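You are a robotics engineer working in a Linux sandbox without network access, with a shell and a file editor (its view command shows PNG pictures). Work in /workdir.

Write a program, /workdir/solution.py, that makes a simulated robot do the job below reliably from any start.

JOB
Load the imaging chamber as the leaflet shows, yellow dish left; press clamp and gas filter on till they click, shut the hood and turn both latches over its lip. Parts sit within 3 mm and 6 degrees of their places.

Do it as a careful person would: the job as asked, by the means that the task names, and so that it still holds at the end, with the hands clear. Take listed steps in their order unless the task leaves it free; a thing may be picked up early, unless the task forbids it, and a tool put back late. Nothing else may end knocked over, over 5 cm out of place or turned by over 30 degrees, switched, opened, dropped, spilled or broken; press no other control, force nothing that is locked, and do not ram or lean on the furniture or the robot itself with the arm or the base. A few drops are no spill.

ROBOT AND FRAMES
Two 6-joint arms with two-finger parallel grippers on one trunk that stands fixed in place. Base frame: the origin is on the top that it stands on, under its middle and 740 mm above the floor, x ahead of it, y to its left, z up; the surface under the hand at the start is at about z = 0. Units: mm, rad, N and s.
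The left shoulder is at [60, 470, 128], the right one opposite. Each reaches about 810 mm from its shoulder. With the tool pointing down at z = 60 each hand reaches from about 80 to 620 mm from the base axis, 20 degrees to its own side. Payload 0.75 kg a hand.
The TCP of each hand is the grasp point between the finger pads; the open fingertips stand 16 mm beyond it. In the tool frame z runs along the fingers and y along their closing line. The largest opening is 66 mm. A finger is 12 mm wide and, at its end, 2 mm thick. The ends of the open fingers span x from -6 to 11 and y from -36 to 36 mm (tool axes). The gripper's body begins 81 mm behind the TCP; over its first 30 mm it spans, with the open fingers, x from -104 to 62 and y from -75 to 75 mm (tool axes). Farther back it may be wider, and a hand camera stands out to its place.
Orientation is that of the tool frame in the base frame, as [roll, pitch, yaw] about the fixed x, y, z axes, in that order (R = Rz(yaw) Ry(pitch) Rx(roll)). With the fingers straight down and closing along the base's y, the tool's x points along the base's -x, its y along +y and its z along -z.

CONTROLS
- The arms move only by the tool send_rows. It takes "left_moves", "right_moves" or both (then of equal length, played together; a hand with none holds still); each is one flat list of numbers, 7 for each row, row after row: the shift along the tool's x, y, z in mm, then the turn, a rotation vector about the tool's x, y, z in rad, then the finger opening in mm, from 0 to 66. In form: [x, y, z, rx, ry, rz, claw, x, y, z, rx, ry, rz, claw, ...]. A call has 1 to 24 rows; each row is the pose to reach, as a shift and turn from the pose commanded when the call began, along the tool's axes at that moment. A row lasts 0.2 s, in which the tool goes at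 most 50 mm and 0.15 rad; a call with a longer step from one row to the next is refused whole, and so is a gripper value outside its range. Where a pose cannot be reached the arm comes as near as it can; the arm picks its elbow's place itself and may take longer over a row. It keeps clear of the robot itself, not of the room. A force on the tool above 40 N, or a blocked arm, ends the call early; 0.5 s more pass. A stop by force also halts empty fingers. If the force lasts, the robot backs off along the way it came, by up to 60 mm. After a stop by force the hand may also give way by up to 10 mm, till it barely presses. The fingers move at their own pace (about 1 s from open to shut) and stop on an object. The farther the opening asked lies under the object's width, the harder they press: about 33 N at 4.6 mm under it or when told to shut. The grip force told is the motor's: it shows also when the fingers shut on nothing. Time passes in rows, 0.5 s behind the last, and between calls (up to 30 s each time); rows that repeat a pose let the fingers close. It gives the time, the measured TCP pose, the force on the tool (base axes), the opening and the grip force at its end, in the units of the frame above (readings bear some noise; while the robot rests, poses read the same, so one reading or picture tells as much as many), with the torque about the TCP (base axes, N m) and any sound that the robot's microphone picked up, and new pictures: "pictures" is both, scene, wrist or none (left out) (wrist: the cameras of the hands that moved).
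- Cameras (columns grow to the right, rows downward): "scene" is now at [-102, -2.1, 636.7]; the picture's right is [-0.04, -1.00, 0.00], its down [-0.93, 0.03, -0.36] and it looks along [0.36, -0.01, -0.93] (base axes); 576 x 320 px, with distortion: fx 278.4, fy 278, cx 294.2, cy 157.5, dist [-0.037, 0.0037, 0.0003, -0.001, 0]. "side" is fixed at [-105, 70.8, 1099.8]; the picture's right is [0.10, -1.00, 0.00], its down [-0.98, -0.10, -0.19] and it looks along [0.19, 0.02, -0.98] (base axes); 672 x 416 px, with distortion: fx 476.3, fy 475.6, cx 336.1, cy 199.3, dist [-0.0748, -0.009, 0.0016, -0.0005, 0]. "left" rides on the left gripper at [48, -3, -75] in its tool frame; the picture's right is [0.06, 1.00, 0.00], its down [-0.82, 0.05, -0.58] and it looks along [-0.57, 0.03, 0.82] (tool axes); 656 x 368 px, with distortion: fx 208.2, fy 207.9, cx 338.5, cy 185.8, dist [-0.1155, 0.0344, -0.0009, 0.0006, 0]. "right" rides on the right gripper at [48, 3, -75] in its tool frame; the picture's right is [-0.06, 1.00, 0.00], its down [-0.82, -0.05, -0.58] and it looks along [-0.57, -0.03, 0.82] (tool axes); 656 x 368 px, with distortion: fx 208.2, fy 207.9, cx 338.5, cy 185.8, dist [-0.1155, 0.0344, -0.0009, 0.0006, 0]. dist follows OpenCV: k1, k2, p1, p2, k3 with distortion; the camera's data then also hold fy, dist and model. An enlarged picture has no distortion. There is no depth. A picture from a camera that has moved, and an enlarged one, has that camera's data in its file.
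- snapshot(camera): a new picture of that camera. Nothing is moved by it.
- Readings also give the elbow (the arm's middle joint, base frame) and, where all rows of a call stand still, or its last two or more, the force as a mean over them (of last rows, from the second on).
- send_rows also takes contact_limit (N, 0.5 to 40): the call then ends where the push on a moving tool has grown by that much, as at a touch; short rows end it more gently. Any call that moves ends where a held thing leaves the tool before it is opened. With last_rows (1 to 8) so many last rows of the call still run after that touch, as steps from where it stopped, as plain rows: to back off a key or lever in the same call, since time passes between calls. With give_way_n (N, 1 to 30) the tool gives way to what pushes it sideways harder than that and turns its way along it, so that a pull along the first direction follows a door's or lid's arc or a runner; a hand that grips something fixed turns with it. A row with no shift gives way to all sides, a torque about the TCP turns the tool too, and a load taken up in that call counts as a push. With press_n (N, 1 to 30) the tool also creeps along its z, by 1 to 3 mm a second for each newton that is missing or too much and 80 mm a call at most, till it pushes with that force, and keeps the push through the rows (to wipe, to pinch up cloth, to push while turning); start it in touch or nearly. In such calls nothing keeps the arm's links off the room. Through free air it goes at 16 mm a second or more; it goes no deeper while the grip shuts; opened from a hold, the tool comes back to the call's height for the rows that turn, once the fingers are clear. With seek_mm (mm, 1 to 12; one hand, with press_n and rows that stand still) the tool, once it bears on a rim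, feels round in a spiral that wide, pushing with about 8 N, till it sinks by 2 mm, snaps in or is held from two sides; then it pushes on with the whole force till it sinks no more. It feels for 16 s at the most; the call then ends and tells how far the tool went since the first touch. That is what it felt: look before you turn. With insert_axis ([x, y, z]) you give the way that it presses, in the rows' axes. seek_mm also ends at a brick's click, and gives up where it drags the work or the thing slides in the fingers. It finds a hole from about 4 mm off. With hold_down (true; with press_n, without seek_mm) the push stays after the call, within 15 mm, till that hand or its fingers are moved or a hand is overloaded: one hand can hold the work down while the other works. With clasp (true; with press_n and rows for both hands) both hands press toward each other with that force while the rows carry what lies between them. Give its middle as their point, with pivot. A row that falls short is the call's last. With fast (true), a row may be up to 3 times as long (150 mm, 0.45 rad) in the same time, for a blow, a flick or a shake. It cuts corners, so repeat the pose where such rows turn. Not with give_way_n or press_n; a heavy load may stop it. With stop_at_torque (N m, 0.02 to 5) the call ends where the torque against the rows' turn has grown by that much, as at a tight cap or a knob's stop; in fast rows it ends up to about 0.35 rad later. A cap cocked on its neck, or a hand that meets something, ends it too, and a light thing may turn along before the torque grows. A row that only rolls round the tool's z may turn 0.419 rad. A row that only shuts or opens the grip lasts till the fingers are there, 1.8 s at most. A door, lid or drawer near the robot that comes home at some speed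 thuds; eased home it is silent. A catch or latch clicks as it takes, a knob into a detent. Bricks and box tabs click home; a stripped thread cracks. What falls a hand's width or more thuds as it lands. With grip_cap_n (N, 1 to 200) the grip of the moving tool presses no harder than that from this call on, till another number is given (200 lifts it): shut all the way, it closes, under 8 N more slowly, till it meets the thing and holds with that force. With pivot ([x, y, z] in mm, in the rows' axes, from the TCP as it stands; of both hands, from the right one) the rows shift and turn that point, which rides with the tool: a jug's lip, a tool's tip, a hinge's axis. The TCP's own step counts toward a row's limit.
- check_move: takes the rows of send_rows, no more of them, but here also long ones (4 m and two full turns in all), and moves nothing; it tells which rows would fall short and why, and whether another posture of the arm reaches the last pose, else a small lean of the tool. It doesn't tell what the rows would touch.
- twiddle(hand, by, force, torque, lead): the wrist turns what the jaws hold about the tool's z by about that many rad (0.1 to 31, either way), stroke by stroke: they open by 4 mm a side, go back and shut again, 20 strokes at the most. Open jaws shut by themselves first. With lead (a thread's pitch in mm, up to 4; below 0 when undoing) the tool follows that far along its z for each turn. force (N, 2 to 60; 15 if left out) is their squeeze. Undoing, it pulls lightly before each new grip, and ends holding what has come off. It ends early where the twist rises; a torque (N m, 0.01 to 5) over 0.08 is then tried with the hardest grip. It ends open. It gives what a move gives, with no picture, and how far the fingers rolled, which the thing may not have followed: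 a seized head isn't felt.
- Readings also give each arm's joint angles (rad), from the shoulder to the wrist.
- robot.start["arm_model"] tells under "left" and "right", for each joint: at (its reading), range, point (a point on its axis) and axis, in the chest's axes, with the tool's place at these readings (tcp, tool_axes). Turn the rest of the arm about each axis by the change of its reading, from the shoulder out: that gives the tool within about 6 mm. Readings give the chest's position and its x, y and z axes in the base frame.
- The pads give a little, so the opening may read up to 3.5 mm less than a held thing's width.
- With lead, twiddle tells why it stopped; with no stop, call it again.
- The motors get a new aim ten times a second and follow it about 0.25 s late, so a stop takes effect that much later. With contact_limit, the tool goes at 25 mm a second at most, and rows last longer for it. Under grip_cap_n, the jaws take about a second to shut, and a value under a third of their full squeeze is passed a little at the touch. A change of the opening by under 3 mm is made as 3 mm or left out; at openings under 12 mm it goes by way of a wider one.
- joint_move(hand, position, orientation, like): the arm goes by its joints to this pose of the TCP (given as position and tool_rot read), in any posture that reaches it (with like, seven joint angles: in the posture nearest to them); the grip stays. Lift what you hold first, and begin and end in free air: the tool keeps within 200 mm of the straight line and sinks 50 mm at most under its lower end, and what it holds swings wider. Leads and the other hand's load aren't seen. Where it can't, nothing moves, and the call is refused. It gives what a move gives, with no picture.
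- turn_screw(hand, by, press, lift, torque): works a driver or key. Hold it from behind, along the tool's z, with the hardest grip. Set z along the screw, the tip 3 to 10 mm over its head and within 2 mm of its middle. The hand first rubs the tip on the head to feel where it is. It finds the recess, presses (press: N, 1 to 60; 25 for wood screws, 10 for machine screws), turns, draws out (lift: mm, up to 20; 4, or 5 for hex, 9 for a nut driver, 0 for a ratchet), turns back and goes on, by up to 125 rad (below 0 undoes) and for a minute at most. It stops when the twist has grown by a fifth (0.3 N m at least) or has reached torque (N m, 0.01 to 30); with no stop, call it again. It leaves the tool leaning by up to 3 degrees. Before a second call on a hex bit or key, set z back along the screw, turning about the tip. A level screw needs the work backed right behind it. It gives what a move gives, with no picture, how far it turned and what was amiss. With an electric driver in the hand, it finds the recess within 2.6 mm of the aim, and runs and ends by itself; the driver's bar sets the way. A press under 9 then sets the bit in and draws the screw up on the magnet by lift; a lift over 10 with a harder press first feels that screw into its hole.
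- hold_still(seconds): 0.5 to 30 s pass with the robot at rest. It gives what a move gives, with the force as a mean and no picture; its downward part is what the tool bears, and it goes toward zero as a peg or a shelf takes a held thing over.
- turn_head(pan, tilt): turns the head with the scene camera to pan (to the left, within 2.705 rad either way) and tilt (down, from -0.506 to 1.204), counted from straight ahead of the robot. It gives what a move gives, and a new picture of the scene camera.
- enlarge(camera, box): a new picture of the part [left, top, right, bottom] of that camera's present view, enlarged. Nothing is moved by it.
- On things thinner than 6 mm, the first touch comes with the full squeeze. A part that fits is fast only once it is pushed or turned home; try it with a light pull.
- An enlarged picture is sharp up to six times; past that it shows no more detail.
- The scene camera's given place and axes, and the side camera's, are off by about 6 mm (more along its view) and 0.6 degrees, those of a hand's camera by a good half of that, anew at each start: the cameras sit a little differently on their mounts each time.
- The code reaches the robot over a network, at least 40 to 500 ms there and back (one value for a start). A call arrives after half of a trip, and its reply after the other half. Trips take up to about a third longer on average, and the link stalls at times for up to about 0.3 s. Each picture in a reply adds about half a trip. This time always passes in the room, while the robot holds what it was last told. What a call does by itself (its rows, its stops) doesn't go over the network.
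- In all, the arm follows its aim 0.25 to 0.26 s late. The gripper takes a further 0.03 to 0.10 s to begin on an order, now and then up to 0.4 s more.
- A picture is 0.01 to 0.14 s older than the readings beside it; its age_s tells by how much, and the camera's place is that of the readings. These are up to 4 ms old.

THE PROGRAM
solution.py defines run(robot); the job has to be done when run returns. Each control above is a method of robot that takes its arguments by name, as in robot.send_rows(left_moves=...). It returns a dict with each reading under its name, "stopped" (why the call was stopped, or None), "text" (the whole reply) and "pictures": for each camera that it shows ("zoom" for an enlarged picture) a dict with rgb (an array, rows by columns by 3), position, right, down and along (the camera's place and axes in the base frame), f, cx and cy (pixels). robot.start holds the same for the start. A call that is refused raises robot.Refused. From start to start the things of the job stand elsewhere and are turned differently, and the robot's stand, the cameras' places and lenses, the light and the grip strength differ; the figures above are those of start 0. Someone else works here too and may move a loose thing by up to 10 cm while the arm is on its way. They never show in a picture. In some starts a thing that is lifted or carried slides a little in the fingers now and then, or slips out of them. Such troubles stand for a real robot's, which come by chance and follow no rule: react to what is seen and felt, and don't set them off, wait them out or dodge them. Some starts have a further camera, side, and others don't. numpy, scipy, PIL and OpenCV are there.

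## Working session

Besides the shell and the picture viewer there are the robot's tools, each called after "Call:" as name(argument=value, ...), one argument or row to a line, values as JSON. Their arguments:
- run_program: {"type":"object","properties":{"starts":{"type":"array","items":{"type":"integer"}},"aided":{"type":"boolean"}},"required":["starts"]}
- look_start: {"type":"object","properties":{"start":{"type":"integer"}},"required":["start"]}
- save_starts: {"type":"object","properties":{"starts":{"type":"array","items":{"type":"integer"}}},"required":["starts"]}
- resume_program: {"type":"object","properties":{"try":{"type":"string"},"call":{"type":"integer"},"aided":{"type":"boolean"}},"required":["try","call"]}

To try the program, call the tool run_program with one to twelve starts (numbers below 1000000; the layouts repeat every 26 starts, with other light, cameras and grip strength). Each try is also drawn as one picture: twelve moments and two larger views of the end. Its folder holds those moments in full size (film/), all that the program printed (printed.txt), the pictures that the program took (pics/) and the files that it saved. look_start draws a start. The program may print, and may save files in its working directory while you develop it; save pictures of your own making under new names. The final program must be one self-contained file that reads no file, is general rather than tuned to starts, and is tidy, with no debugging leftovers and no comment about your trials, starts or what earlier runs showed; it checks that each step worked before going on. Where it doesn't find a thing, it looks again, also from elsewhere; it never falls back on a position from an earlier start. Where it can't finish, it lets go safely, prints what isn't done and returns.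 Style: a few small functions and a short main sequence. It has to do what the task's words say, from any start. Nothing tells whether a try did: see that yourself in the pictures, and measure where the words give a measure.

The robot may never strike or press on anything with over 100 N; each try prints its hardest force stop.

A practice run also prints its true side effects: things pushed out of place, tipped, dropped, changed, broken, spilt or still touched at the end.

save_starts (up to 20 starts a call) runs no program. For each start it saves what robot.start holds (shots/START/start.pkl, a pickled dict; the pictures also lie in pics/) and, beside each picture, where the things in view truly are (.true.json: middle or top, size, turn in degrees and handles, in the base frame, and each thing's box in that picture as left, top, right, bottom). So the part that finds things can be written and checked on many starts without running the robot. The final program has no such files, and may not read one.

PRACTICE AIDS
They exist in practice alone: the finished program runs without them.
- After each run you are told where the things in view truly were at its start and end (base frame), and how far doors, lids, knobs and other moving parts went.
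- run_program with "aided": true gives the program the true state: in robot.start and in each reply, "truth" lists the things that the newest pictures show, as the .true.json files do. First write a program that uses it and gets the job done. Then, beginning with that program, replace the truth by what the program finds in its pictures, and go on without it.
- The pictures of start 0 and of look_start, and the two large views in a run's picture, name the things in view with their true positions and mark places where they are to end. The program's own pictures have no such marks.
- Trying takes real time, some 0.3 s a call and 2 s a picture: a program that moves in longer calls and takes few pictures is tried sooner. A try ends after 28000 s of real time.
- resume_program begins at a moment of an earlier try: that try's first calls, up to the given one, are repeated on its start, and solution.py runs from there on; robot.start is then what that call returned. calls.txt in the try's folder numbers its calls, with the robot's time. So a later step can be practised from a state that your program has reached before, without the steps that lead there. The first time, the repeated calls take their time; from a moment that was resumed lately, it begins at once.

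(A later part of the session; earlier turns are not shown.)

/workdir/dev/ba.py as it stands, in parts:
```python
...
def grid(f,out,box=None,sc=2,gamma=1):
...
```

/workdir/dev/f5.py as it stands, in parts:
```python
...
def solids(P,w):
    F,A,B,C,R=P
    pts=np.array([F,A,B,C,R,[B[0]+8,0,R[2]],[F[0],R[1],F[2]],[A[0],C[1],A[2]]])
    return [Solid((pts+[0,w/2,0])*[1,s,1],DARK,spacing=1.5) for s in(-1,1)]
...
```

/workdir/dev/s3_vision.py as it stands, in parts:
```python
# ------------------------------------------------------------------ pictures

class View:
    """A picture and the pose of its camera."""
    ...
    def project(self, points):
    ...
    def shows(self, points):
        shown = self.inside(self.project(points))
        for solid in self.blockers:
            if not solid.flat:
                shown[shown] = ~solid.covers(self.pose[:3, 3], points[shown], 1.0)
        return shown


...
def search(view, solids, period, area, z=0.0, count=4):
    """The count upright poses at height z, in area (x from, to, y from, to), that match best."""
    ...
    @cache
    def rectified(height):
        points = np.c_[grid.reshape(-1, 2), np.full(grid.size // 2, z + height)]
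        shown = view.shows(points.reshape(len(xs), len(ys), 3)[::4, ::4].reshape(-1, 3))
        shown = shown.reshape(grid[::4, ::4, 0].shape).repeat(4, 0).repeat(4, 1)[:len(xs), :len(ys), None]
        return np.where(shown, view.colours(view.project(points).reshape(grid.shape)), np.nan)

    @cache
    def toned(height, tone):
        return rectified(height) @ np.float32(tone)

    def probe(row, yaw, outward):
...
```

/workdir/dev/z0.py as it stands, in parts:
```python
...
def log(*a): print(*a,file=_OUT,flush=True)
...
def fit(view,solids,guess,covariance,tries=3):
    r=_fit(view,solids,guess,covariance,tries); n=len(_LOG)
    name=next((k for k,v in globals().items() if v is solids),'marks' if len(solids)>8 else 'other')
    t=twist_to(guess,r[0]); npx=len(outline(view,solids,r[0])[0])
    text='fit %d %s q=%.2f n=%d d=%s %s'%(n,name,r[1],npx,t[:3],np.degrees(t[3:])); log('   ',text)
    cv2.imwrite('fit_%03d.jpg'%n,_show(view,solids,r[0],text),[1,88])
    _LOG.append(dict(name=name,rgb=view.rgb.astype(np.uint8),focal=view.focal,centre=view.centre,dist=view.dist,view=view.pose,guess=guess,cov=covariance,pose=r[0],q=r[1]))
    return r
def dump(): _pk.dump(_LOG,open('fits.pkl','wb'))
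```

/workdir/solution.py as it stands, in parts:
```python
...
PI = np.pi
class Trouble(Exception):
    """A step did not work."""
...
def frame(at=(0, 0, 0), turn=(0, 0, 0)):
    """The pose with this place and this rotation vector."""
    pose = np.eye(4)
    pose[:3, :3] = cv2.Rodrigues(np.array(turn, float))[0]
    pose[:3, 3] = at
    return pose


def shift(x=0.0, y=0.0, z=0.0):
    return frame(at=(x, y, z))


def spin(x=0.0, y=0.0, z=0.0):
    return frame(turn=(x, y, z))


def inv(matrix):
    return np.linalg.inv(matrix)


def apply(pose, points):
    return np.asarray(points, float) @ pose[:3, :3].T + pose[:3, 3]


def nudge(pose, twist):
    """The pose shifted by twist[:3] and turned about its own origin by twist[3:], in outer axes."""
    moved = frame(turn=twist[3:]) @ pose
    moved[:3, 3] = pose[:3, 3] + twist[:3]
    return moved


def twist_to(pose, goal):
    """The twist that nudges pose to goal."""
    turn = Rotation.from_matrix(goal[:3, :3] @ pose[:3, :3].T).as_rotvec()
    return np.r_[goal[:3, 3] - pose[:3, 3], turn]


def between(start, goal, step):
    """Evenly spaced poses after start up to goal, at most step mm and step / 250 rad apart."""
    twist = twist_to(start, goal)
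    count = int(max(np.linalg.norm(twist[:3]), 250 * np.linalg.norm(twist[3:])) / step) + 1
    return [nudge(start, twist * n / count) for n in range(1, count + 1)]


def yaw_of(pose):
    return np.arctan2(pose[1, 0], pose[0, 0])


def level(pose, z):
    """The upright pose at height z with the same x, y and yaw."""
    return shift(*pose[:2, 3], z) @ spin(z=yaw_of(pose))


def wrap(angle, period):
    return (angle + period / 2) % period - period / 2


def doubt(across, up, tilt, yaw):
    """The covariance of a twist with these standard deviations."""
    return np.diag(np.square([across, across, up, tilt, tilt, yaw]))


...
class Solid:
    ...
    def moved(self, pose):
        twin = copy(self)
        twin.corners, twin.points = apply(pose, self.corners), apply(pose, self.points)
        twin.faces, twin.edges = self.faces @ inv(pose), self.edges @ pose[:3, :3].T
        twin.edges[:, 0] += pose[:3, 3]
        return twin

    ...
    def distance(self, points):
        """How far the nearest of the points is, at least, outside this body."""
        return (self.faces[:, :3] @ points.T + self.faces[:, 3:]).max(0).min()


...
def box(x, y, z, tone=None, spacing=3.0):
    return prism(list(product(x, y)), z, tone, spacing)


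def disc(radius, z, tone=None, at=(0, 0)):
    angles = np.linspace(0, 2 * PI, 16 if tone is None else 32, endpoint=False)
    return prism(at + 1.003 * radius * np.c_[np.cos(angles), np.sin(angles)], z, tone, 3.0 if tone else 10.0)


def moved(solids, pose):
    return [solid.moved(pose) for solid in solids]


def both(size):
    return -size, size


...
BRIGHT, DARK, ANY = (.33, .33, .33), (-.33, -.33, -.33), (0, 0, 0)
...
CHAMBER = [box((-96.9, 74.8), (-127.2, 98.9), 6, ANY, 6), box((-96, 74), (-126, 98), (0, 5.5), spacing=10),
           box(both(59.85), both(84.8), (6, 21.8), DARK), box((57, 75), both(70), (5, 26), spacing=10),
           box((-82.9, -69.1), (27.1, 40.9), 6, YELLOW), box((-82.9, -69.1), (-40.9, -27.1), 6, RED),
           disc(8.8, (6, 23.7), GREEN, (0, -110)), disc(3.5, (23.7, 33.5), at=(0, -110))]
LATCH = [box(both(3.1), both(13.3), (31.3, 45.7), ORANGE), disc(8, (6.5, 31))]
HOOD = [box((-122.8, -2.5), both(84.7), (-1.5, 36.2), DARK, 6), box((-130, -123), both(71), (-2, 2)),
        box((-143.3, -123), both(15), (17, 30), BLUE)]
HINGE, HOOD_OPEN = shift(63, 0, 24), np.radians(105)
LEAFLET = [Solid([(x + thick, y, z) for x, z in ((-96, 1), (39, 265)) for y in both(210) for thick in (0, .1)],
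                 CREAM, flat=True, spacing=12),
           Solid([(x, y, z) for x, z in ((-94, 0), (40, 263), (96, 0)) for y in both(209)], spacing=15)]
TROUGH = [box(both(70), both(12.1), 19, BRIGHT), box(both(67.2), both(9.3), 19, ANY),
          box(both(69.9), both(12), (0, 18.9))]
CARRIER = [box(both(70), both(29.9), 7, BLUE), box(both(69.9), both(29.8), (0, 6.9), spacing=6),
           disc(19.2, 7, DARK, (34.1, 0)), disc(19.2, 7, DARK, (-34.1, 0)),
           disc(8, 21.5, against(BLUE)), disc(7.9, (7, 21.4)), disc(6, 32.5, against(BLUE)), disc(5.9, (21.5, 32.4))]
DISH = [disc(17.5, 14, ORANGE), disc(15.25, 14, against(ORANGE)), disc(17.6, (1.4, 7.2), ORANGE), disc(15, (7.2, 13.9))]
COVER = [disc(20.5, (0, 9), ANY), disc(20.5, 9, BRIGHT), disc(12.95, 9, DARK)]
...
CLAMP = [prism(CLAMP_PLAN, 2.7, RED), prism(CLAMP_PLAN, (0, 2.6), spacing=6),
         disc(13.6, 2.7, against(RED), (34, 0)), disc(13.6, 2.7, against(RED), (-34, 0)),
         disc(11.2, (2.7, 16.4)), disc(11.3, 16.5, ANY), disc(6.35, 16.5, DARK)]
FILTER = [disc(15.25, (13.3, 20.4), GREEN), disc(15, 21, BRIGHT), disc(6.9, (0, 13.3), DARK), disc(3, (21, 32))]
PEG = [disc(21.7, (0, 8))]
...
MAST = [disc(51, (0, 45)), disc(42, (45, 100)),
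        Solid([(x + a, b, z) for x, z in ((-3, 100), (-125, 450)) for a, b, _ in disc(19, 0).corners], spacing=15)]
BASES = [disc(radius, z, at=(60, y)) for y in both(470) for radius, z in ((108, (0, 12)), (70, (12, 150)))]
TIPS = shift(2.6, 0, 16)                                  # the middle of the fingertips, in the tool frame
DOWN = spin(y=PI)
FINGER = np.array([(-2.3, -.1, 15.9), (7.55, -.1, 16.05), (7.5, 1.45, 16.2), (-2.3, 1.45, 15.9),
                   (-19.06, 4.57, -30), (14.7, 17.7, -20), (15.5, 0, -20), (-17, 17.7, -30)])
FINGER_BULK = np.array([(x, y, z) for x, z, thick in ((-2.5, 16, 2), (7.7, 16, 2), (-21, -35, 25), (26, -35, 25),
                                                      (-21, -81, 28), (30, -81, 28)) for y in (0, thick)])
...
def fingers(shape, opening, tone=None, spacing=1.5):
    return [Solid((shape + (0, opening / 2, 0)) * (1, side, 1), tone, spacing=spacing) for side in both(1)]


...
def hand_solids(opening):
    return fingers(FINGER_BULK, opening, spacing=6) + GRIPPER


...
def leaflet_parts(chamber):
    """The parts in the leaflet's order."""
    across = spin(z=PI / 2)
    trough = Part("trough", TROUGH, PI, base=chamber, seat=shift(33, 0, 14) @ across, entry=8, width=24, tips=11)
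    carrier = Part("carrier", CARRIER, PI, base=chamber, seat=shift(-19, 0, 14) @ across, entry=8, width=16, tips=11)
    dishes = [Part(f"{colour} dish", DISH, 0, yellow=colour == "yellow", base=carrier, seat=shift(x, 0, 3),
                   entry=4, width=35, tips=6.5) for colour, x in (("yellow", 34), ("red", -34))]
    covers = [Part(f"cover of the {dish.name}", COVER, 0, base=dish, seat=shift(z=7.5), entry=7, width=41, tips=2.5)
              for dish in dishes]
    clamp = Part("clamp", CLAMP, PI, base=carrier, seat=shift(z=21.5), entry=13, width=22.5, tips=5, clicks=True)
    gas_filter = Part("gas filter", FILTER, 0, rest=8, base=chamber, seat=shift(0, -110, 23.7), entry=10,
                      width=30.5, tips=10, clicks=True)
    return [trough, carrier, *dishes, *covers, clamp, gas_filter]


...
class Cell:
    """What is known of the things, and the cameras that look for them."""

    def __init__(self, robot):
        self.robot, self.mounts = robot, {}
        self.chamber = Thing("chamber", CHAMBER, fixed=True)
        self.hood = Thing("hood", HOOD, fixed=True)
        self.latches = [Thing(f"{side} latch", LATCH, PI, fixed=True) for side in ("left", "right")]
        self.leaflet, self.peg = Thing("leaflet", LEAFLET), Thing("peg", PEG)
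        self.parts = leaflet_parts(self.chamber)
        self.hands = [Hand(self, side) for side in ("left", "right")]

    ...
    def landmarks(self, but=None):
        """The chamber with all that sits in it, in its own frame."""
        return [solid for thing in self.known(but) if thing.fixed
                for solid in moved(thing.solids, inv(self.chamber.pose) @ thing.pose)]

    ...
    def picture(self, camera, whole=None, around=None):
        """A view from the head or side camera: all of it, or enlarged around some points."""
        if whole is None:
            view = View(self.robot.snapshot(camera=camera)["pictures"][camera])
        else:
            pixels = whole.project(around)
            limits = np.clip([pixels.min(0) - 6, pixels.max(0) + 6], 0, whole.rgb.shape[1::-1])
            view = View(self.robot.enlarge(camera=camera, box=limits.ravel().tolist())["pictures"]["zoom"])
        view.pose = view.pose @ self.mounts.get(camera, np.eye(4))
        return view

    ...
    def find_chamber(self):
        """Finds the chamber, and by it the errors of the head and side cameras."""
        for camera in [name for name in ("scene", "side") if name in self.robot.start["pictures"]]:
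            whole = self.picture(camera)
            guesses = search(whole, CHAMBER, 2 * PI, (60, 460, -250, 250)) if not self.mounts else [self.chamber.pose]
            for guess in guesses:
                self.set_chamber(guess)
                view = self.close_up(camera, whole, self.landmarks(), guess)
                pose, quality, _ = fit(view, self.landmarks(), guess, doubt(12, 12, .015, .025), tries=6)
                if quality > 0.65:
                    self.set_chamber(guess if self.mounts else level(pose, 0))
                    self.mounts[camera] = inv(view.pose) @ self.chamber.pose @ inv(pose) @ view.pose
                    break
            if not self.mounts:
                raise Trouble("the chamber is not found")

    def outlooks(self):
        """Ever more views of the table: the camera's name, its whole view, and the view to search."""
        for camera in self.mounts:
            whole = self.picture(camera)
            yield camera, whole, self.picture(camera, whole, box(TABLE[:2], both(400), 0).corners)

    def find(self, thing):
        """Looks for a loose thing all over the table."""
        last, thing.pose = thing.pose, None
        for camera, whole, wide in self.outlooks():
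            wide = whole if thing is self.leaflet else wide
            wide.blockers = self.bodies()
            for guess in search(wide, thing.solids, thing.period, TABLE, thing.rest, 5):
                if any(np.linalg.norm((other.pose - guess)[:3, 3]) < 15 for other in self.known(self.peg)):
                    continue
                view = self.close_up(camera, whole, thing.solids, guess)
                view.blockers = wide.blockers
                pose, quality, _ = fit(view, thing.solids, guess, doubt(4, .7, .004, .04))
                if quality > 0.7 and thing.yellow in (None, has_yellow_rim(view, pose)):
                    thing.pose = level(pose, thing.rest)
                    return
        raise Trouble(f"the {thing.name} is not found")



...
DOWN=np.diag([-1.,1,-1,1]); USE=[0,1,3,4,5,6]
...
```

View /workdir/pics/m.png

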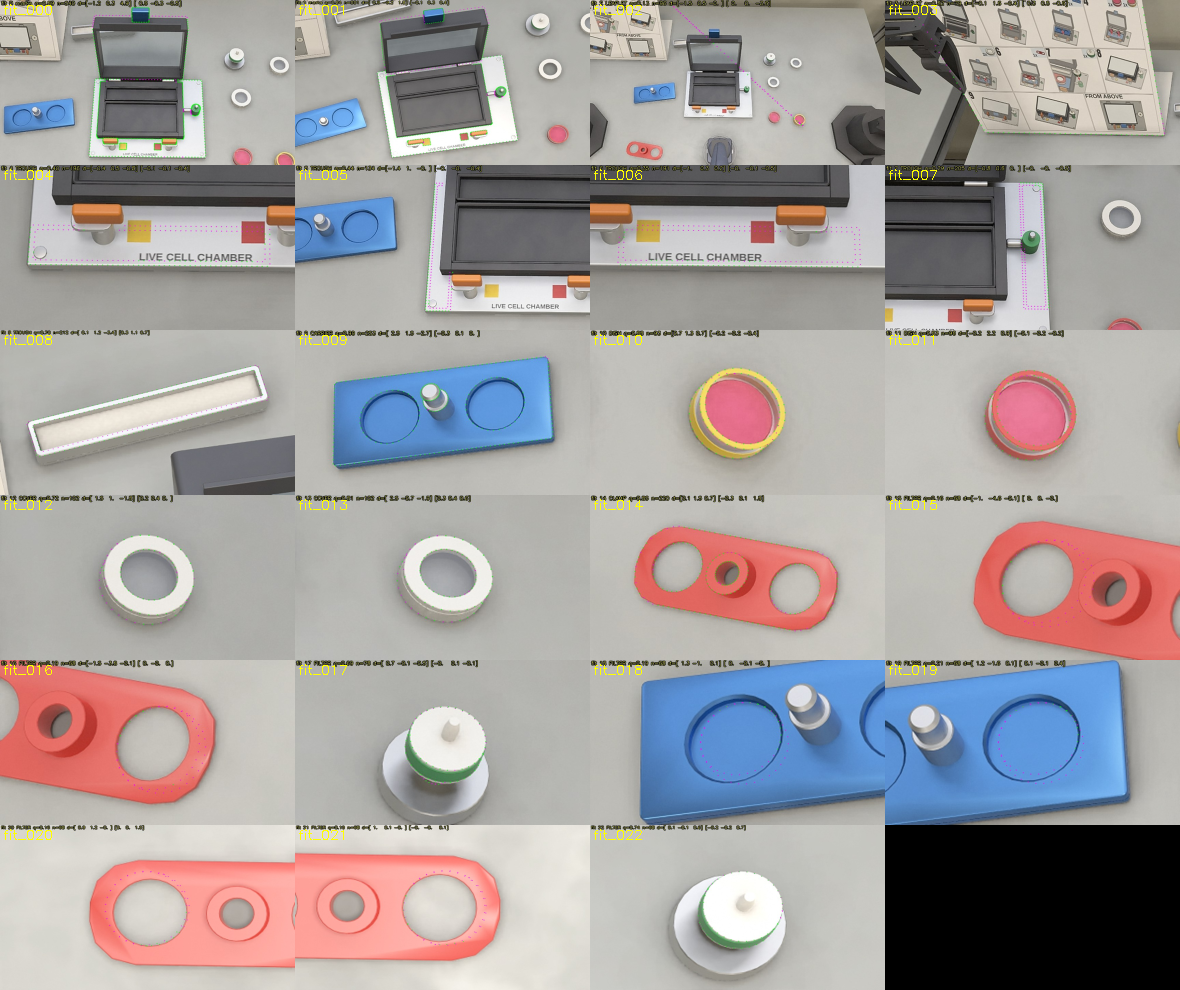

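```bash
cd /workdir/dev; python3 - <<'EOF'
s=open('s3_vision.py').read()
a=s.index('    @cache\n    def rectified'); b=s.index('    @cache\n    def toned')
s=s[:a]+'''    @cache
    def rectified(height):
        points = np.dstack([grid, np.full(grid.shape[:2], z + height)])
        rays = points[::5, ::5] - view.pose[:3, 3]
        on_table = view.pose[:3, 3] + rays * (1 - view.pose[2, 3]) / rays[..., 2:]
        shown = view.shows(on_table.reshape(-1, 3)).reshape(rays.shape[:2]).repeat(5, 0).repeat(5, 1)
        colours = view.colours(view.project(points.reshape(-1, 3)).reshape(grid.shape))
        return np.where(shown[:len(xs), :len(ys), None], colours, np.nan)

'''+s[b:]
open('s3_vision.py','w').write(s)
EOF
cat > s4_cell.py <<'EOF'
# ------------------------------------------------------------------ the things on the table

TABLE = (-110, 560, -450, 450)                            # where things are looked for: x from, to, y from, to


@dataclass(eq=False)
class Thing:
    name: str
    solids: list
    period: float = 2 * PI                                # the turn after which it looks the same; 0 if round
    rest: float = 0.0                                     # the height at which it waits
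    yellow: bool = None                                   # tells the dishes apart
    pose: np.ndarray = None
    fixed: bool = False                                   # it belongs to the chamber, or sits in it

    def body(self):
        return moved(self.solids, self.pose)


@dataclass(eq=False)
class Part(Thing):
    base: Thing = None                                    # what it is set on
    seat: np.ndarray = None                               # its pose on that base
    entry: float = 0.0                                    # how far over the seat it first meets the base
    width: float = 0.0                                    # its width where it is gripped
    tips: float = 0.0                                     # the height of the fingertips over its bottom
    clicks: bool = False

    def place(self):
        return self.base.pose @ self.seat


def leaflet_parts(chamber):
    """The parts in the leaflet's order."""
    across = spin(z=PI / 2)
    trough = Part("trough", TROUGH, PI, base=chamber, seat=shift(33, 0, 14) @ across, entry=8, width=24, tips=11)
    carrier = Part("carrier", CARRIER, PI, base=chamber, seat=shift(-19, 0, 14) @ across, entry=8, width=16, tips=11)
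    dishes = [Part(f"{colour} dish", DISH, 0, yellow=colour == "yellow", base=carrier, seat=shift(x, 0, 3),
                   entry=4, width=35, tips=6.5) for colour, x in (("yellow", 34), ("red", -34))]
    covers = [Part(f"cover of the {dish.name}", COVER, 0, base=dish, seat=shift(z=7.5), entry=7, width=41, tips=2.5)
              for dish in dishes]
    clamp = Part("clamp", CLAMP, PI, base=carrier, seat=shift(z=21.5), entry=13, width=22.5, tips=5, clicks=True)
    gas_filter = Part("gas filter", FILTER, 0, rest=8, base=chamber, seat=shift(0, -110, 23.7), entry=10,
                      width=30.5, tips=10, clicks=True)
    return [trough, carrier, *dishes, *covers, clamp, gas_filter]


def has_yellow_rim(view, pose):
    rim = apply(pose, disc(16.4, 14).corners)
    red, green, blue = np.median(view.colours(view.project(rim)[None])[0], axis=0)
    return green - blue > 0.25 * (red - blue)


class Cell:
    """What is known of the things, and the cameras that look for them."""

    def __init__(self, robot):
        self.robot, self.mounts = robot, {}
        self.chamber = Thing("chamber", CHAMBER, fixed=True)
        self.hood = Thing("hood", HOOD, fixed=True)
        self.latches = [Thing(f"{side} latch", LATCH, PI, fixed=True) for side in ("left", "right")]
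        self.leaflet, self.peg = Thing("leaflet", LEAFLET), Thing("peg", PEG)
        self.parts = leaflet_parts(self.chamber)
        self.hands = [Hand(self, side) for side in ("left", "right")]

    def known(self, but=None):
        things = [self.chamber, self.hood, *self.latches, self.leaflet, self.peg, *self.parts]
        return [thing for thing in things if thing.pose is not None and thing is not but]

    def bodies(self, but=None):
        return MAST + BASES + [solid for thing in self.known(but) for solid in thing.body()]

    def landmarks(self, but=None):
        """The chamber with all that sits in it, in its own frame."""
        return [solid for thing in self.known(but) if thing.fixed
                for solid in moved(thing.solids, inv(self.chamber.pose) @ thing.pose)]

    def hood_at(self, angle):
        return self.chamber.pose @ HINGE @ spin(y=angle)

    def set_chamber(self, pose):
        self.chamber.pose = pose
        self.hood.pose = self.hood_at(HOOD_OPEN)
        for latch, y in zip(self.latches, (55, -55)):
            latch.pose = pose @ shift(-78, y)

    def picture(self, camera, whole=None, around=None):
        """A view from the head or side camera: all of it, or enlarged around some points."""
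        if whole is None:
            view = View(self.robot.snapshot(camera=camera)["pictures"][camera])
        else:
            pixels = whole.project(around)
            middle, half = (pixels.max(0) + pixels.min(0)) / 2, (np.ptp(pixels, axis=0) / 2 + 6).clip(min=40)
            limits = np.clip([middle - half, middle + half], 0, whole.rgb.shape[1::-1])
            view = View(self.robot.enlarge(camera=camera, box=limits.ravel().tolist())["pictures"]["zoom"])
        view.pose = view.pose @ self.mounts.get(camera, np.eye(4))
        return view

    def close_up(self, camera, whole, solids, pose):
        corners = apply(pose, np.vstack([solid.corners for solid in solids]))
        return self.picture(camera, whole, corners)

    def find_chamber(self):
        """Finds the chamber, and by it the errors of the head and side cameras."""
        for camera in [name for name in ("scene", "side") if name in self.robot.start["pictures"]]:
            whole = self.picture(camera)
            guesses = search(whole, CHAMBER, 2 * PI, (60, 460, -250, 250)) if not self.mounts else [self.chamber.pose]
            for guess in guesses:
                self.set_chamber(guess)
                view = self.close_up(camera, whole, self.landmarks(), guess)
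                pose, quality, _ = fit(view, self.landmarks(), guess, doubt(12, 12, .015, .025), tries=6)
                if quality > 0.65:
                    self.set_chamber(guess if self.mounts else level(pose, 0))
                    self.mounts[camera] = inv(view.pose) @ self.chamber.pose @ inv(pose) @ view.pose
                    break
            if not self.mounts:
                raise Trouble("the chamber is not found")

    def outlooks(self):
        """Ever more views of the table: the camera's name, its whole view, and the view to search."""
        for camera in self.mounts:
            whole = self.picture(camera)
            yield camera, whole, self.picture(camera, whole, box(TABLE[:2], both(400), 0).corners)

    def find(self, thing):
        """Looks for a loose thing all over the table."""
        last, thing.pose = thing.pose, None
        for camera, whole, wide in self.outlooks():
            wide = whole if thing is self.leaflet else wide
            wide.blockers = self.bodies(self.peg)
            for guess in search(wide, thing.solids, thing.period, TABLE, thing.rest, 5):
                view = self.close_up(camera, whole, thing.solids, guess)
                view.blockers = wide.blockers
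                pose, quality, _ = fit(view, thing.solids, guess, doubt(4, .7, .004, .04))
                if quality > 0.62 and thing.yellow in (None, has_yellow_rim(view, pose)):
                    thing.pose = level(pose, thing.rest)
                    return
        raise Trouble(f"the {thing.name} is not found")

    def survey(self):
        """Makes sure where each loose thing is."""
        _, whole, wide = next(self.outlooks())
        for thing in [self.leaflet, *self.parts]:
            if not thing.fixed:
                view = whole if thing is self.leaflet else wide
                view.blockers = self.bodies(thing)
                if thing.pose is None or fit(view, thing.solids, thing.pose, doubt(1.5, .5, .003, .01), 1)[1] < 0.45:
                    self.find(thing)
                if thing.rest:
                    self.peg.pose = level(thing.pose, 0)


EOF
cat > s5_hand.py <<'EOF'
# ------------------------------------------------------------------ arms

UPPER_ARM, ELBOW_BEND, FOREARM, WRIST = 305.9, 0.197, 300.0, 200.0
FRICTION = np.array([2.5, 13, 9, 4, 5, 3]) / 1000         # how far each joint trails its command
PARK = (250, 470, 260)


class Arm:
    """The kinematics of one arm."""

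    def __init__(self, side):
        self.side, self.sign = side, 1 if side == "left" else -1
        self.shoulder = np.array([60, 470 * self.sign, 128])
        self.yaw = -self.sign * PI / 2                    # with this yaw its camera looks toward the chamber

    def forward(self, q):
        upper, fore = q[1] + ELBOW_BEND, q[1] + q[2]
        return (shift(*self.shoulder) @ spin(z=q[0]) @ spin(y=upper) @ shift(z=UPPER_ARM) @ spin(y=fore - upper)
                @ shift(z=FOREARM) @ spin(z=q[3]) @ spin(y=q[4]) @ spin(z=q[5]) @ shift(z=WRIST))

    def wrist(self, pose):
        return apply(pose, (0, 0, -WRIST)) - self.shoulder

    def inverse(self, pose):
        x, y, z = self.wrist(pose)
        span, pan, pitch = np.linalg.norm((x, y, z)), np.arctan2(y, x), np.arctan2(np.hypot(x, y), z)
        upper, fore = (pitch + side * np.arccos(np.clip((a * a + span * span - b * b) / (2 * a * span), -1, 1))
                       for side, a, b in ((-1, UPPER_ARM, FOREARM), (1, FOREARM, UPPER_ARM)))
        rest = inv(spin(z=pan) @ spin(y=fore)) @ pose
        return np.array([pan, upper - ELBOW_BEND, fore - upper + ELBOW_BEND, np.arctan2(rest[1, 2], rest[0, 2]),
                         np.arccos(rest[2, 2]), np.arctan2(rest[2, 1], -rest[2, 0])])

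    def slack(self, pose):
        """About how many mm the pose is inside of what the arm reaches well."""
        q = self.inverse(pose)
        return min(598 - np.linalg.norm(self.wrist(pose)), 100 * min(q[4] - 0.4, 2.1 - q[4], 2.9 - abs(q[5])))


class Hand(Arm):
    """An arm that learns its own errors from pictures and moves to true poses."""

    def __init__(self, cell, side):
        super().__init__(side)
        self.cell, self.robot, self.reply = cell, cell.robot, cell.robot.start
        self.error = np.zeros(9)                          # of the six joint readings and of the shoulder's place
        self.doubt = np.diag(np.square([.03] * 6 + [8] * 3))
        self.lead, self.sag = np.zeros(6), np.zeros(6)    # what the joints' commands get added
        self.aim, self.opening = self.read_pose(), 66
        self.mount = inv(self.aim) @ View(self.reply["pictures"][side]).pose
        self.looked_from = self.inverse(self.aim)
        self.load, self.hold = None, None                 # the part in the fingers and its pose in the tool frame

    def reading(self, name):
        return self.reply[f"{self.side}_{name}"]

    def read_pose(self):
        pose = shift(*self.reading("position"))
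        pose[:3, :3] = Rotation.from_euler("xyz", self.reading("tool_rot")).as_matrix()
        return pose

    def pose(self, change=0.0):
        error = self.error + change
        return shift(*error[6:]) @ self.forward(self.inverse(self.read_pose()) + error[:6])

    def joints_for(self, pose):
        """What the joints read when the tool truly has this pose."""
        return self.inverse(shift(*-self.error[6:]) @ pose) - self.error[:6]

    def send(self, aims, **options):
        for first in range(0, len(aims), 24):
            steps = [twist_to(np.eye(4), inv(self.aim) @ aim) for aim in aims[first:first + 24]]
            rows = [float(number) for step in steps for number in (*step, self.opening)]
            self.reply = self.robot.send_rows(**{f"{self.side}_moves": rows}, **options)
            self.aim = aims[first:first + 24][-1]
            if self.reply["stopped"]:
                self.aim, self.lead, self.sag = self.read_pose(), np.zeros(6), np.zeros(6)
                raise Trouble(f"the {self.side} hand was stopped: {self.reply['stopped']}")

    def follow(self, poses, **options):
        """Moves through true poses, leading each joint by its friction."""
        aims, last = [self.aim], self.inverse(self.read_pose())
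        for pose in poses:
            joints = self.joints_for(pose)
            moves = np.abs(joints - last) > 0.0007
            self.lead = np.where(moves, FRICTION * np.sign(joints - last), self.lead)
            last = np.where(moves, joints, last)
            aims += between(aims[-1], self.forward(joints + self.lead + self.sag), 35)
        self.send(aims[1:] + aims[-1:], **options)

    def go(self, *goals, step=20.0):
        starts = (self.pose(), *goals)
        self.follow([pose for start, goal in zip(starts, goals) for pose in between(start, goal, step)])

    def settle(self, goal, within=0.5):
        """Comes down on goal in free air, again and again, learning how the joints sag."""
        for _ in range(6):
            self.go(shift(z=6) @ goal, goal, step=5)
            miss = twist_to(self.pose(), goal)
            if np.linalg.norm(miss[:2]) < within and np.linalg.norm(miss[2:] * (.5, 40, 40, 70)) < 2 * within:
                return
            self.sag += 0.7 * (self.joints_for(goal) - self.inverse(self.read_pose())).clip(-.03, .03)

    def jaws(self, opening, force=200):
        self.opening = float(opening)
        self.send([self.aim], grip_cap_n=force)
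        return self.reading("opening")

    # -------------------------------------------------------------- looking

    def aim_view(self, view, but=None):
        """Gives the view its camera's true pose and all that stands in its way."""
        view.pose = self.pose() @ self.mount
        view.blockers = moved(fingers(FINGER_BULK, self.reading("opening"), spacing=20), self.pose())
        if self.load:
            self.load.pose = self.pose() @ self.hold
        view.blockers += MAST + [solid for thing in self.cell.known(but) if not thing.fixed for solid in thing.body()]

    def snapshot(self):
        self.reply = self.robot.snapshot(camera=self.side)
        return View(self.reply["pictures"][self.side])

    def find_fingers(self):
        """Measures how the camera sits on the gripper."""
        view = self.snapshot()
        view.pose = self.mount
        shapes = fingers(FINGER, self.reading("opening"), DARK)
        pose, quality, _ = fit(view, shapes, np.eye(4), doubt(3, 3, .006, .006), tries=6)
        if quality < 0.25:
            raise Trouble(f"the {self.side} camera does not show its fingers")
        self.mount = inv(pose) @ self.mount

    def look(self, at=None):
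        """Takes a picture, learns the arm's errors from where it shows the chamber, and returns it."""
        view, chamber, joints = self.snapshot(), self.cell.chamber.pose, self.inverse(self.read_pose())
        drift = 0.001 + 0.006 * min(1, np.linalg.norm(joints - self.looked_from))
        self.doubt, self.looked_from = self.doubt + np.diag(np.square([drift] * 6 + [100 * drift] * 3)), joints
        self.aim_view(view)
        tool = self.pose()
        slope = np.array([twist_to(tool, self.pose(1e-4 * change)) * 1e4 for change in np.eye(9)]).T
        seeming = slope + np.r_[np.cross(slope[3:].T, (chamber - tool)[:3, 3]).T, np.zeros((3, 9))]
        found, quality, information = fit(view, self.cell.landmarks(at), chamber, seeming @ self.doubt @ seeming.T)
        if quality > 0.5:
            gain = self.doubt @ slope.T @ inv(slope @ self.doubt @ slope.T)
            for _ in range(3):
                self.error += gain @ twist_to(self.pose(), chamber @ inv(found) @ tool)
            self.doubt = inv(inv(self.doubt) + seeming.T @ information @ seeming / 20)
        self.aim_view(view, at)
        view.blockers += moved(self.cell.landmarks(at), chamber)
        return view

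    def measure(self, thing, covariance, enough=0.55):
        """Looks at a thing near where it is thought to be, and returns its pose."""
        pose, quality, _ = fit(self.look(thing), thing.solids, thing.pose, covariance)
        if quality < enough:
            raise Trouble(f"the {thing.name} is not where it was")
        return pose

    # -------------------------------------------------------------- finding a way

    def gaps(self, pose, others, opening):
        """How far the hand at this pose, with its load, stays from each of the other solids."""
        own = hand_solids(round(opening)) + (moved(self.load.solids, self.hold) if self.load else [])
        own = [solid for solid in own if not solid.flat]
        points = apply(pose, np.vstack([solid.points for solid in own]))
        gaps = np.array([other.distance(points) for other in others if not other.flat])
        for n, other in enumerate(other for other in others if not other.flat):
            if gaps[n] < 40:
                local = apply(inv(pose), other.points)
                gaps[n] = min(gaps[n], *(solid.distance(local) for solid in own))
        return gaps

    def travel(self, goal, margin=15):
        """Goes to goal, or as little over it as leaves room, on a low and short way."""
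        start, others, ways = self.pose(), self.cell.bodies(self.load), []

        def lift(pose):
            return next((z for z in range(0, 260, 15) if self.slack(shift(z=z) @ pose) > 0
                         and self.gaps(shift(z=z) @ pose, others, self.opening).min() > margin), np.inf)

        for aside in ((0, 0), (-70, 0), (70, 0), (0, 130), (0, -130), (-130, 130), (-130, -130), (130, 0)):
            middle = shift(*aside) @ nudge(start, twist_to(start, goal) / 2)
            line = [start, *between(start, middle, 20), *between(middle, goal, 20)]
            lifts = np.array([lift(pose) for pose in line], float)
            ways.append((len(line) + lifts[1:-1].max() / 5, line, lifts))
            if lifts[1:-1].max() <= 75:
                break
        cost, line, lifts = min(ways, key=lambda way: way[0])
        if not np.isfinite(cost + lifts[-1]):
            raise Trouble(f"the {self.side} hand finds no way")
        lifts[0] = lifts[0] if np.isfinite(lifts[0]) else 0
        lifts[:-1] = np.max([lifts[:-1], lifts[1:], np.r_[0, lifts[:-2]]], axis=0)
        self.go(*(shift(z=z) @ pose for z, pose in zip(lifts, line)), step=30)

    def park_pose(self):
        return shift(*np.multiply(PARK, (1, self.sign, 1))) @ spin(z=self.yaw) @ DOWN

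    def rest(self):
        """Stands at the parking place with a command that is known exactly."""
        self.aim = self.park_pose()
        angles = Rotation.from_matrix(self.aim[:3, :3]).as_euler("xyz").tolist()
        self.reply = self.robot.joint_move(hand=self.side, position=self.aim[:3, 3].tolist(), orientation=angles)

    def park(self):
        self.travel(self.park_pose())
        self.rest()

    def wake(self):
        """Goes from the start pose to the parking place, high over all, and measures its camera."""
        start = self.pose()
        self.opening = 40
        self.go(shift(PARK[0] - start[0, 3], 0, max(0, PARK[2] - start[2, 3])) @ start, self.park_pose(), step=30)
        self.rest()
        self.find_fingers()


EOF
cat > s6_steps.py <<'EOF'
# ------------------------------------------------------------------ the steps of the job

def tool_at(tips, yaw, lean=0.0):
    """The tool's pose with its fingertips at a pose's origin, leaning about its closing line."""
    return tips @ shift(z=5 * abs(np.sin(lean))) @ spin(z=yaw) @ DOWN @ spin(y=lean) @ inv(TIPS)


def strain(hand, pose, others, opening):
    """How cramped, far or awkward it is for the hand to come down to this pose."""
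    slack = min(hand.slack(shift(z=z) @ pose) for z in (0, 50))
    awkward = 8 * wrap(yaw_of(pose @ DOWN) - hand.yaw, 2 * PI) ** 2 + 150 * (1 + pose[2, 2])
    if slack < -15 or awkward > 60:
        return 1e4 - slack
    gaps = np.min([hand.gaps(shift(z=z) @ pose, others, opening) for z in (0, 30)], axis=0)
    return awkward + np.square((12 - gaps).clip(min=0)).sum() + np.square(min(0, slack - 15))


def plan_grip(cell, part):
    """The hand, its pose in the part's frame, and the part's pose over its seat."""
    others, plans = cell.bodies(part), []
    long = part.solids is TROUGH
    turns = np.radians((0, 180) if long else range(0, 360, 15))
    ways_round = [0, PI] if part.period else turns
    for hand in cell.hands:
        @cache
        def strain_at_seat(along, turn, lean):
            grip = tool_at(shift(along, 0, part.tips), turn, lean)
            return strain(hand, lowering_pose(cell, part) @ grip, others, part.width + 6)

        for along, turn, lean in product((0, -25, 25, -45, 45) if long else [0], turns, np.radians((0, -9, -18, 9))):
            grip = tool_at(shift(along, 0, part.tips), turn, lean)
            cost = abs(along) / 2 + strain(hand, part.pose @ grip, others, part.width + 16)
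            if cost < 1e4:
                plans += [(cost + strain_at_seat(along * np.cos(way), round((turn + way) % (2 * PI), 4), lean),
                           hand, grip, way) for way in ways_round]
    cost, hand, grip, way = min(plans, key=lambda plan: plan[0], default=(1e4, None, None, None))
    if cost >= 1e4:
        raise Trouble(f"no hand can take the {part.name} to its place")
    return hand, grip, way


def lowering_pose(cell, part):
    """The part's pose as it is let go. The trough leans forward, to keep the gripper off the hood."""
    return part.place() @ shift(z=2) @ spin(x=np.radians(10)) if part.solids is TROUGH else part.place()


def pick(hand, part, grip):
    hand.jaws(min(66, part.width + 16))
    hand.travel(shift(z=55) @ part.pose @ grip)
    for height, across in ((25, 8), (0, 2)):
        pose = hand.measure(part, doubt(across, across / 2, .01, across / 100))
        part.pose = level(pose, pose[2, 3])
        hand.settle(shift(z=height + 3) @ part.pose @ grip, within=0.8)
    pose = hand.measure(part, doubt(2, 1, .01, .02))
    part.pose = level(pose, pose[2, 3])
    hand.go(part.pose @ grip, step=3)
    if abs(hand.jaws(0) - part.width + 1) > 3.5:
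        raise Trouble(f"the {part.name} is not in the fingers")
    hand.load, hand.hold = part, inv(hand.pose()) @ part.pose
    hand.go(shift(z=25) @ hand.pose(), step=6)
    watch(hand, doubt(2, 2, .04, .04))


def watch(hand, covariance=doubt(1.5, 1.5, .02, .02)):
    """Measures the held part anew, and returns its pose."""
    pose = hand.measure(hand.load, covariance)
    hand.hold = inv(hand.pose()) @ pose
    return pose


def offset(part, pose, goal):
    """How far the part's outline is beside and above where it would be at goal."""
    corners = part.solids[0].corners * (1, 1, 0) if part.period else np.zeros((1, 3))
    away = apply(pose, corners) - apply(goal, corners)
    return np.hypot(*away[:, :2].T).max(), away[:, 2].max()


def line_up(hand, goal):
    """Holds the part exactly at goal."""
    for _ in range(6):
        hand.settle(goal @ inv(hand.hold), within=0.4)
        beside, above = offset(hand.load, watch(hand), goal)
        if beside < 0.7 and abs(above) < 1.5:
            return


def press(hand):
    """Pushes straight down, harder step by step, till it clicks."""
    for _ in range(12):
        hand.send([shift(z=-2) @ hand.aim] * 2)
        if "click" in hand.reply["text"]:
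            return
    raise Trouble(f"the {hand.load.name} does not click")


def set_down(hand, part, goal):
    hand.travel(shift(z=part.entry + 20) @ goal @ inv(hand.hold))
    watch(hand, doubt(3, 3, .05, .05))
    hand.settle(shift(z=part.entry + 15) @ goal @ inv(hand.hold), within=1.5)
    watch(hand)
    line_up(hand, shift(z=part.entry + 3) @ goal)
    hand.go(shift(z=-1.5) @ goal @ inv(hand.hold), step=2)
    if part.clicks:
        press(hand)
    watch(hand)


def let_go(hand, width):
    hand.load = None
    hand.jaws(min(66, width + 9))
    hand.go(hand.pose() @ shift(z=-25), step=5)


def load(cell, part):
    cell.survey()
    hand, grip, way = plan_grip(cell, part)
    hand.look()
    pick(hand, part, grip)
    set_down(hand, part, lowering_pose(cell, part) @ spin(z=way))
    let_go(hand, part.width)
    part.pose = part.place()
    pose = hand.measure(part, doubt(2, 2, .03, .02))
    beside, above = offset(part, pose, part.place())
    print(part.name, beside, above)
    if beside > 2.5 or above > 2:
        raise Trouble(f"the {part.name} does not sit in its place")
    part.pose, part.fixed = level(pose, part.pose[2, 3]), True
    hand.park()


def run(robot):
    cell = Cell(robot)
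    for hand in cell.hands:
        hand.wake()
    robot.turn_head(pan=0, tilt=1.2)
    cell.find_chamber()
    for part in cell.parts:
        load(cell, part)
EOF
cat > z1.py <<'EOF'

_run=run; _TR={}
def _wrapm(cls,name,after):
    f=getattr(cls,name)
    def g(self,*a,**k):
        try: return f(self,*a,**k)
        finally: after(self,*a,**k)
    setattr(cls,name,g)
def _after_send(h,aims,**k):
    r=h.reply; extra=[l for l in r['text'].split('\n') if any(w in l.lower() for w in('sound','click','thud','heard','short','stop'))]
    log(h.side,'t=%.0f'%r['t'],'rows',len(aims),'at',h.pose()[:3,3],'F',np.array(h.reading('wrist_force')),'open',h.reading('opening'),r['stopped'] or '',*extra)
_wrapm(Hand,'send',_after_send)
def _after_settle(h,goal,within=.5):
    t=twist_to(h.pose(),goal); log('  settled miss',t[:3],np.degrees(t[3:]),'sag',h.sag*1000)
_wrapm(Hand,'settle',_after_settle)
def _after_look(h,at=None): log('  look err',np.degrees(h.error[:6]),h.error[6:])
_wrapm(Hand,'look',_after_look)
def _trace(name):
    f=globals()[name]
    def g(*a,**k):
        t0=_time.time(); log('>>',name,*[x.name for x in a if hasattr(x,'name')])
        r=f(*a,**k)
        if name=='plan_grip': log('   plan',r[0].side,'yaw',np.degrees(yaw_of(a[1].pose@r[1]@DOWN)).round(),'lean',np.degrees(np.arcsin(r[1][2,0])).round(),r[1][:3,3],'way',np.degrees(r[2]),'%.1fs'%(_time.time()-t0))
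        if name=='offset': log('   offset %.2f %.2f'%r,(a[1]-a[2])[:3,3],np.degrees(twist_to(a[2],a[1])[3:]))
        return r
    globals()[name]=g
for _n in('load','plan_grip','pick','set_down','line_up','press','let_go','offset','shut_hood','turn_latch'):
    if _n in globals(): _trace(_n)
def run(robot):
    try: _run(robot)
    finally: dump()
EOF
cat > b.sh <<'EOF'
#!/bin/bash
cd /workdir/dev; cat s[1-8]_*.py z0.py z1.py "$@" > ../solution.py; python3 -c "exec(open('../solution.py').read())"
EOF
chmod +x b.sh; ./b.sh
cat > t3.py <<'EOF'
exec(open('st.py').read())
d=pickle.load(open(f'../runs/014_start0/log.pkl','rb'))
class R: start=d['start']
cell=Cell(R)
for h in cell.hands:
    q=h.inverse(h.read_pose()); print(q,h.reading('joint angles'),twist_to(h.forward(q),h.read_pose()), h.mount[:3,3], h.inverse(h.park_pose()),h.slack(h.park_pose()))
print(tool_at(np.eye(4),-PI/2,-.2))
EOF
python3 t3.py
```

```text
[-0.26 -0.29  1.63  0.    1.81 -0.26] [0.264, -0.284, 0.0, 1.628, -0.002, 1.812, 0.262] [ 0.  0. -0. -0. -0. -0.] [ 47.89  -3.03 -74.65] [ 0.   -0.55  1.97 -0.    1.72  1.57] 37.775107754028994
[1.12 0.83 0.27 0.   2.05 1.12] [1.122, 0.833, 0.0, 0.278, 0.002, 2.047, 1.117] [-0. -0.  0. -0.  0. -0.] [ 48.15   3.17 -73.92] [ 0.   -0.55  1.97  0.    1.72 -1.57] 37.775107754028994
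[[-0.    1.    0.   -0.  ]
 [ 0.98  0.   -0.2   0.63]
 [-0.2   0.   -0.98 17.19]
 [ 0.    0.    0.    1.  ]]
```

Call:
run_program(
  starts=[0],
  aided=true,
)

```text
start 0: the program crashed; ended at 6 s after 3 calls; force stops 0; side effects: none; picture: runs/016_start0/film.png
truly, at the start (base frame, mm): wick trough middle [270.0, 264.0, 10.0], turned -84.0 degrees; dish carrier middle [160.0, 316.0, 17.0], turned -97.0 degrees; imaging dish middle [65.0, -191.0, 7.0], turned -87.0 degrees; dish cover middle [148.0, -149.0, 5.0], turned -57.0 degrees; imaging dish middle [51.0, -98.0, 7.0], turned -87.0 degrees; dish cover middle [208.0, -230.0, 5.0], turned -61.0 degrees; dish clamp middle [10.0, 288.0, 8.0], turned -57.0 degrees; gas filter middle [260.0, -126.0, 24.0], turned -76.0 degrees; chamber hood middle [266.0, 70.0, 85.0], turned to 105.0 degrees (shut 0.0, open 105.0); leaflet middle [423.0, 340.0, 133.0], turned -88.0 degrees; filter peg middle [260.0, -126.0, 7.0], turned -76.0 degrees; right hood latch middle [87.0, 14.0, 38.0], turned to 0.0 degrees (shut 90.0, open 0.0); left hood latch middle [87.0, 126.0, 38.0], turned to 0.0 degrees (shut 90.0, open 0.0)
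truly, at the end (base frame, mm): wick trough middle [270.0, 264.0, 10.0], turned -84.0 degrees; dish carrier middle [160.0, 316.0, 17.0], turned -97.0 degrees; imaging dish middle [65.0, -191.0, 7.0], turned -87.0 degrees; dish cover middle [148.0, -149.0, 5.0], turned -57.0 degrees; imaging dish middle [51.0, -98.0, 7.0], turned -87.0 degrees; dish cover middle [208.0, -230.0, 5.0], turned -61.0 degrees; dish clamp middle [10.0, 288.0, 8.0], turned -57.0 degrees; gas filter middle [260.0, -126.0, 24.0], turned -76.0 degrees; chamber hood middle [266.0, 70.0, 85.0], turned to 105.0 degrees (shut 0.0, open 105.0); filter peg middle [260.0, -126.0, 7.0], turned -76.0 degrees; right hood latch middle [87.0, 14.0, 38.0], turned to 0.0 degrees (shut 90.0, open 0.0); leaflet middle [423.0, 340.0, 133.0], turned -88.0 degrees; left hood latch middle [87.0, 126.0, 38.0], turned to 0.0 degrees (shut 90.0, open 0.0)
truly, parts that move: chamber hood turns from 0 (shut) to 105 (open) degrees: 105 at the start, 105 to 105 on the way, 105 at the end; right hood latch turns from 90 (shut) to 0 (open) degrees: 0 at the start, 0 to 0 on the way, 0 at the end; left hood latch turns from 90 (shut) to 0 (open) degrees: 0 at the start, 0 to 0 on the way, 0 at the end
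Traceback (most recent call last):
  File "solution.py", line 936, in run
    try: _run(robot)
         ~~~~^^^^^^^
  File "solution.py", line 879, in run
    hand.wake()
    ~~~~~~~~~^^
  File "solution.py", line 743, in wake
    self.find_fingers()
    ~~~~~~~~~~~~~~~~~^^
  File "solution.py", line 656, in find_fingers
    shapes = fingers(FINGER, self.reading("opening"), DARK)
                             ~~~~~~~~~~~~^^^^^^^^^^^
  File "solution.py", line 584, in reading
    return self.reply[f"{self.side}_{name}"]
           ~~~~~~~~~~^^^^^^^^^^^^^^^^^^^^^^^
KeyError: 'left_opening'
```

```bash
cd /workdir/dev; python3 - <<'EOF'
s=open('s5_hand.py').read()
s=s.replace('''        self.reply = self.robot.snapshot(camera=self.side)
''','''        self.send([self.aim], pictures="wrist")
''')
open('s5_hand.py','w').write(s)
EOF
./b.sh
```

```text
(no output)
```

Call:
run_program(
  starts=[0],
  aided=true,
)

```text
start 0: the program crashed; ended at 51 s after 45 calls; force stops 0; side effects: none; picture: runs/017_start0/film.png
truly, at the start (base frame, mm): wick trough middle [270.0, 264.0, 10.0], turned -84.0 degrees; dish carrier middle [160.0, 316.0, 17.0], turned -97.0 degrees; imaging dish middle [65.0, -191.0, 7.0], turned -87.0 degrees; dish cover middle [148.0, -149.0, 5.0], turned -57.0 degrees; imaging dish middle [51.0, -98.0, 7.0], turned -87.0 degrees; dish cover middle [208.0, -230.0, 5.0], turned -61.0 degrees; dish clamp middle [10.0, 288.0, 8.0], turned -57.0 degrees; gas filter middle [260.0, -126.0, 24.0], turned -76.0 degrees; chamber hood middle [266.0, 70.0, 85.0], turned to 105.0 degrees (shut 0.0, open 105.0); leaflet middle [423.0, 340.0, 133.0], turned -88.0 degrees; filter peg middle [260.0, -126.0, 7.0], turned -76.0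 degrees; right hood latch middle [87.0, 14.0, 38.0], turned to 0.0 degrees (shut 90.0, open 0.0); left hood latch middle [87.0, 126.0, 38.0], turned to 0.0 degrees (shut 90.0, open 0.0)
truly, at the end (base frame, mm): wick trough middle [282.0, 339.0, 10.0], turned -85.0 degrees; dish carrier middle [160.0, 316.0, 17.0], turned -97.0 degrees; imaging dish middle [65.0, -191.0, 7.0], turned -87.0 degrees; dish cover middle [148.0, -149.0, 5.0], turned -57.0 degrees; imaging dish middle [51.0, -98.0, 7.0], turned -87.0 degrees; dish cover middle [208.0, -230.0, 5.0], turned -61.0 degrees; dish clamp middle [10.0, 288.0, 8.0], turned -57.0 degrees; gas filter middle [260.0, -126.0, 24.0], turned -76.0 degrees; leaflet middle [423.0, 340.0, 133.0], turned -88.0 degrees; chamber hood middle [266.0, 70.0, 85.0], turned to 105.0 degrees (shut 0.0, open 105.0); left hood latch middle [87.0, 126.0, 38.0], turned to 0.0 degrees (shut 90.0, open 0.0); right hood latch middle [87.0, 14.0, 38.0], turned to 0.0 degrees (shut 90.0, open 0.0); filter peg middle [260.0, -126.0, 7.0], turned -76.0 degrees
truly, parts that move: chamber hood turns from 0 (shut) to 105 (open) degrees: 105 at the start, 105 to 105 on the way, 105 at the end; right hood latch turns from 90 (shut) to 0 (open) degrees: 0 at the start, 0 to 0 on the way, 0 at the end; left hood latch turns from 90 (shut) to 0 (open) degrees: 0 at the start, 0 to 0 on the way, 0 at the end
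Traceback (most recent call last):
  File "solution.py", line 936, in run
    try: _run(robot)
         ~~~~^^^^^^^
  File "solution.py", line 883, in run
    load(cell, part)
    ~~~~^^^^^^^^^^^^
  File "solution.py", line 928, in g
    r=f(*a,**k)
  File "solution.py", line 863, in load
    pick(hand, part, grip)
    ~~~~^^^^^^^^^^^^^^^^^^
  File "solution.py", line 928, in g
    r=f(*a,**k)
  File "solution.py", line 796, in pick
    pose = hand.measure(part, doubt(across, across / 2, .01, across / 100))
  File "solution.py", line 685, in measure
    raise Trouble(f"the {thing.name} is not where it was")
<run_path>.Trouble: the trough is not where it was
```

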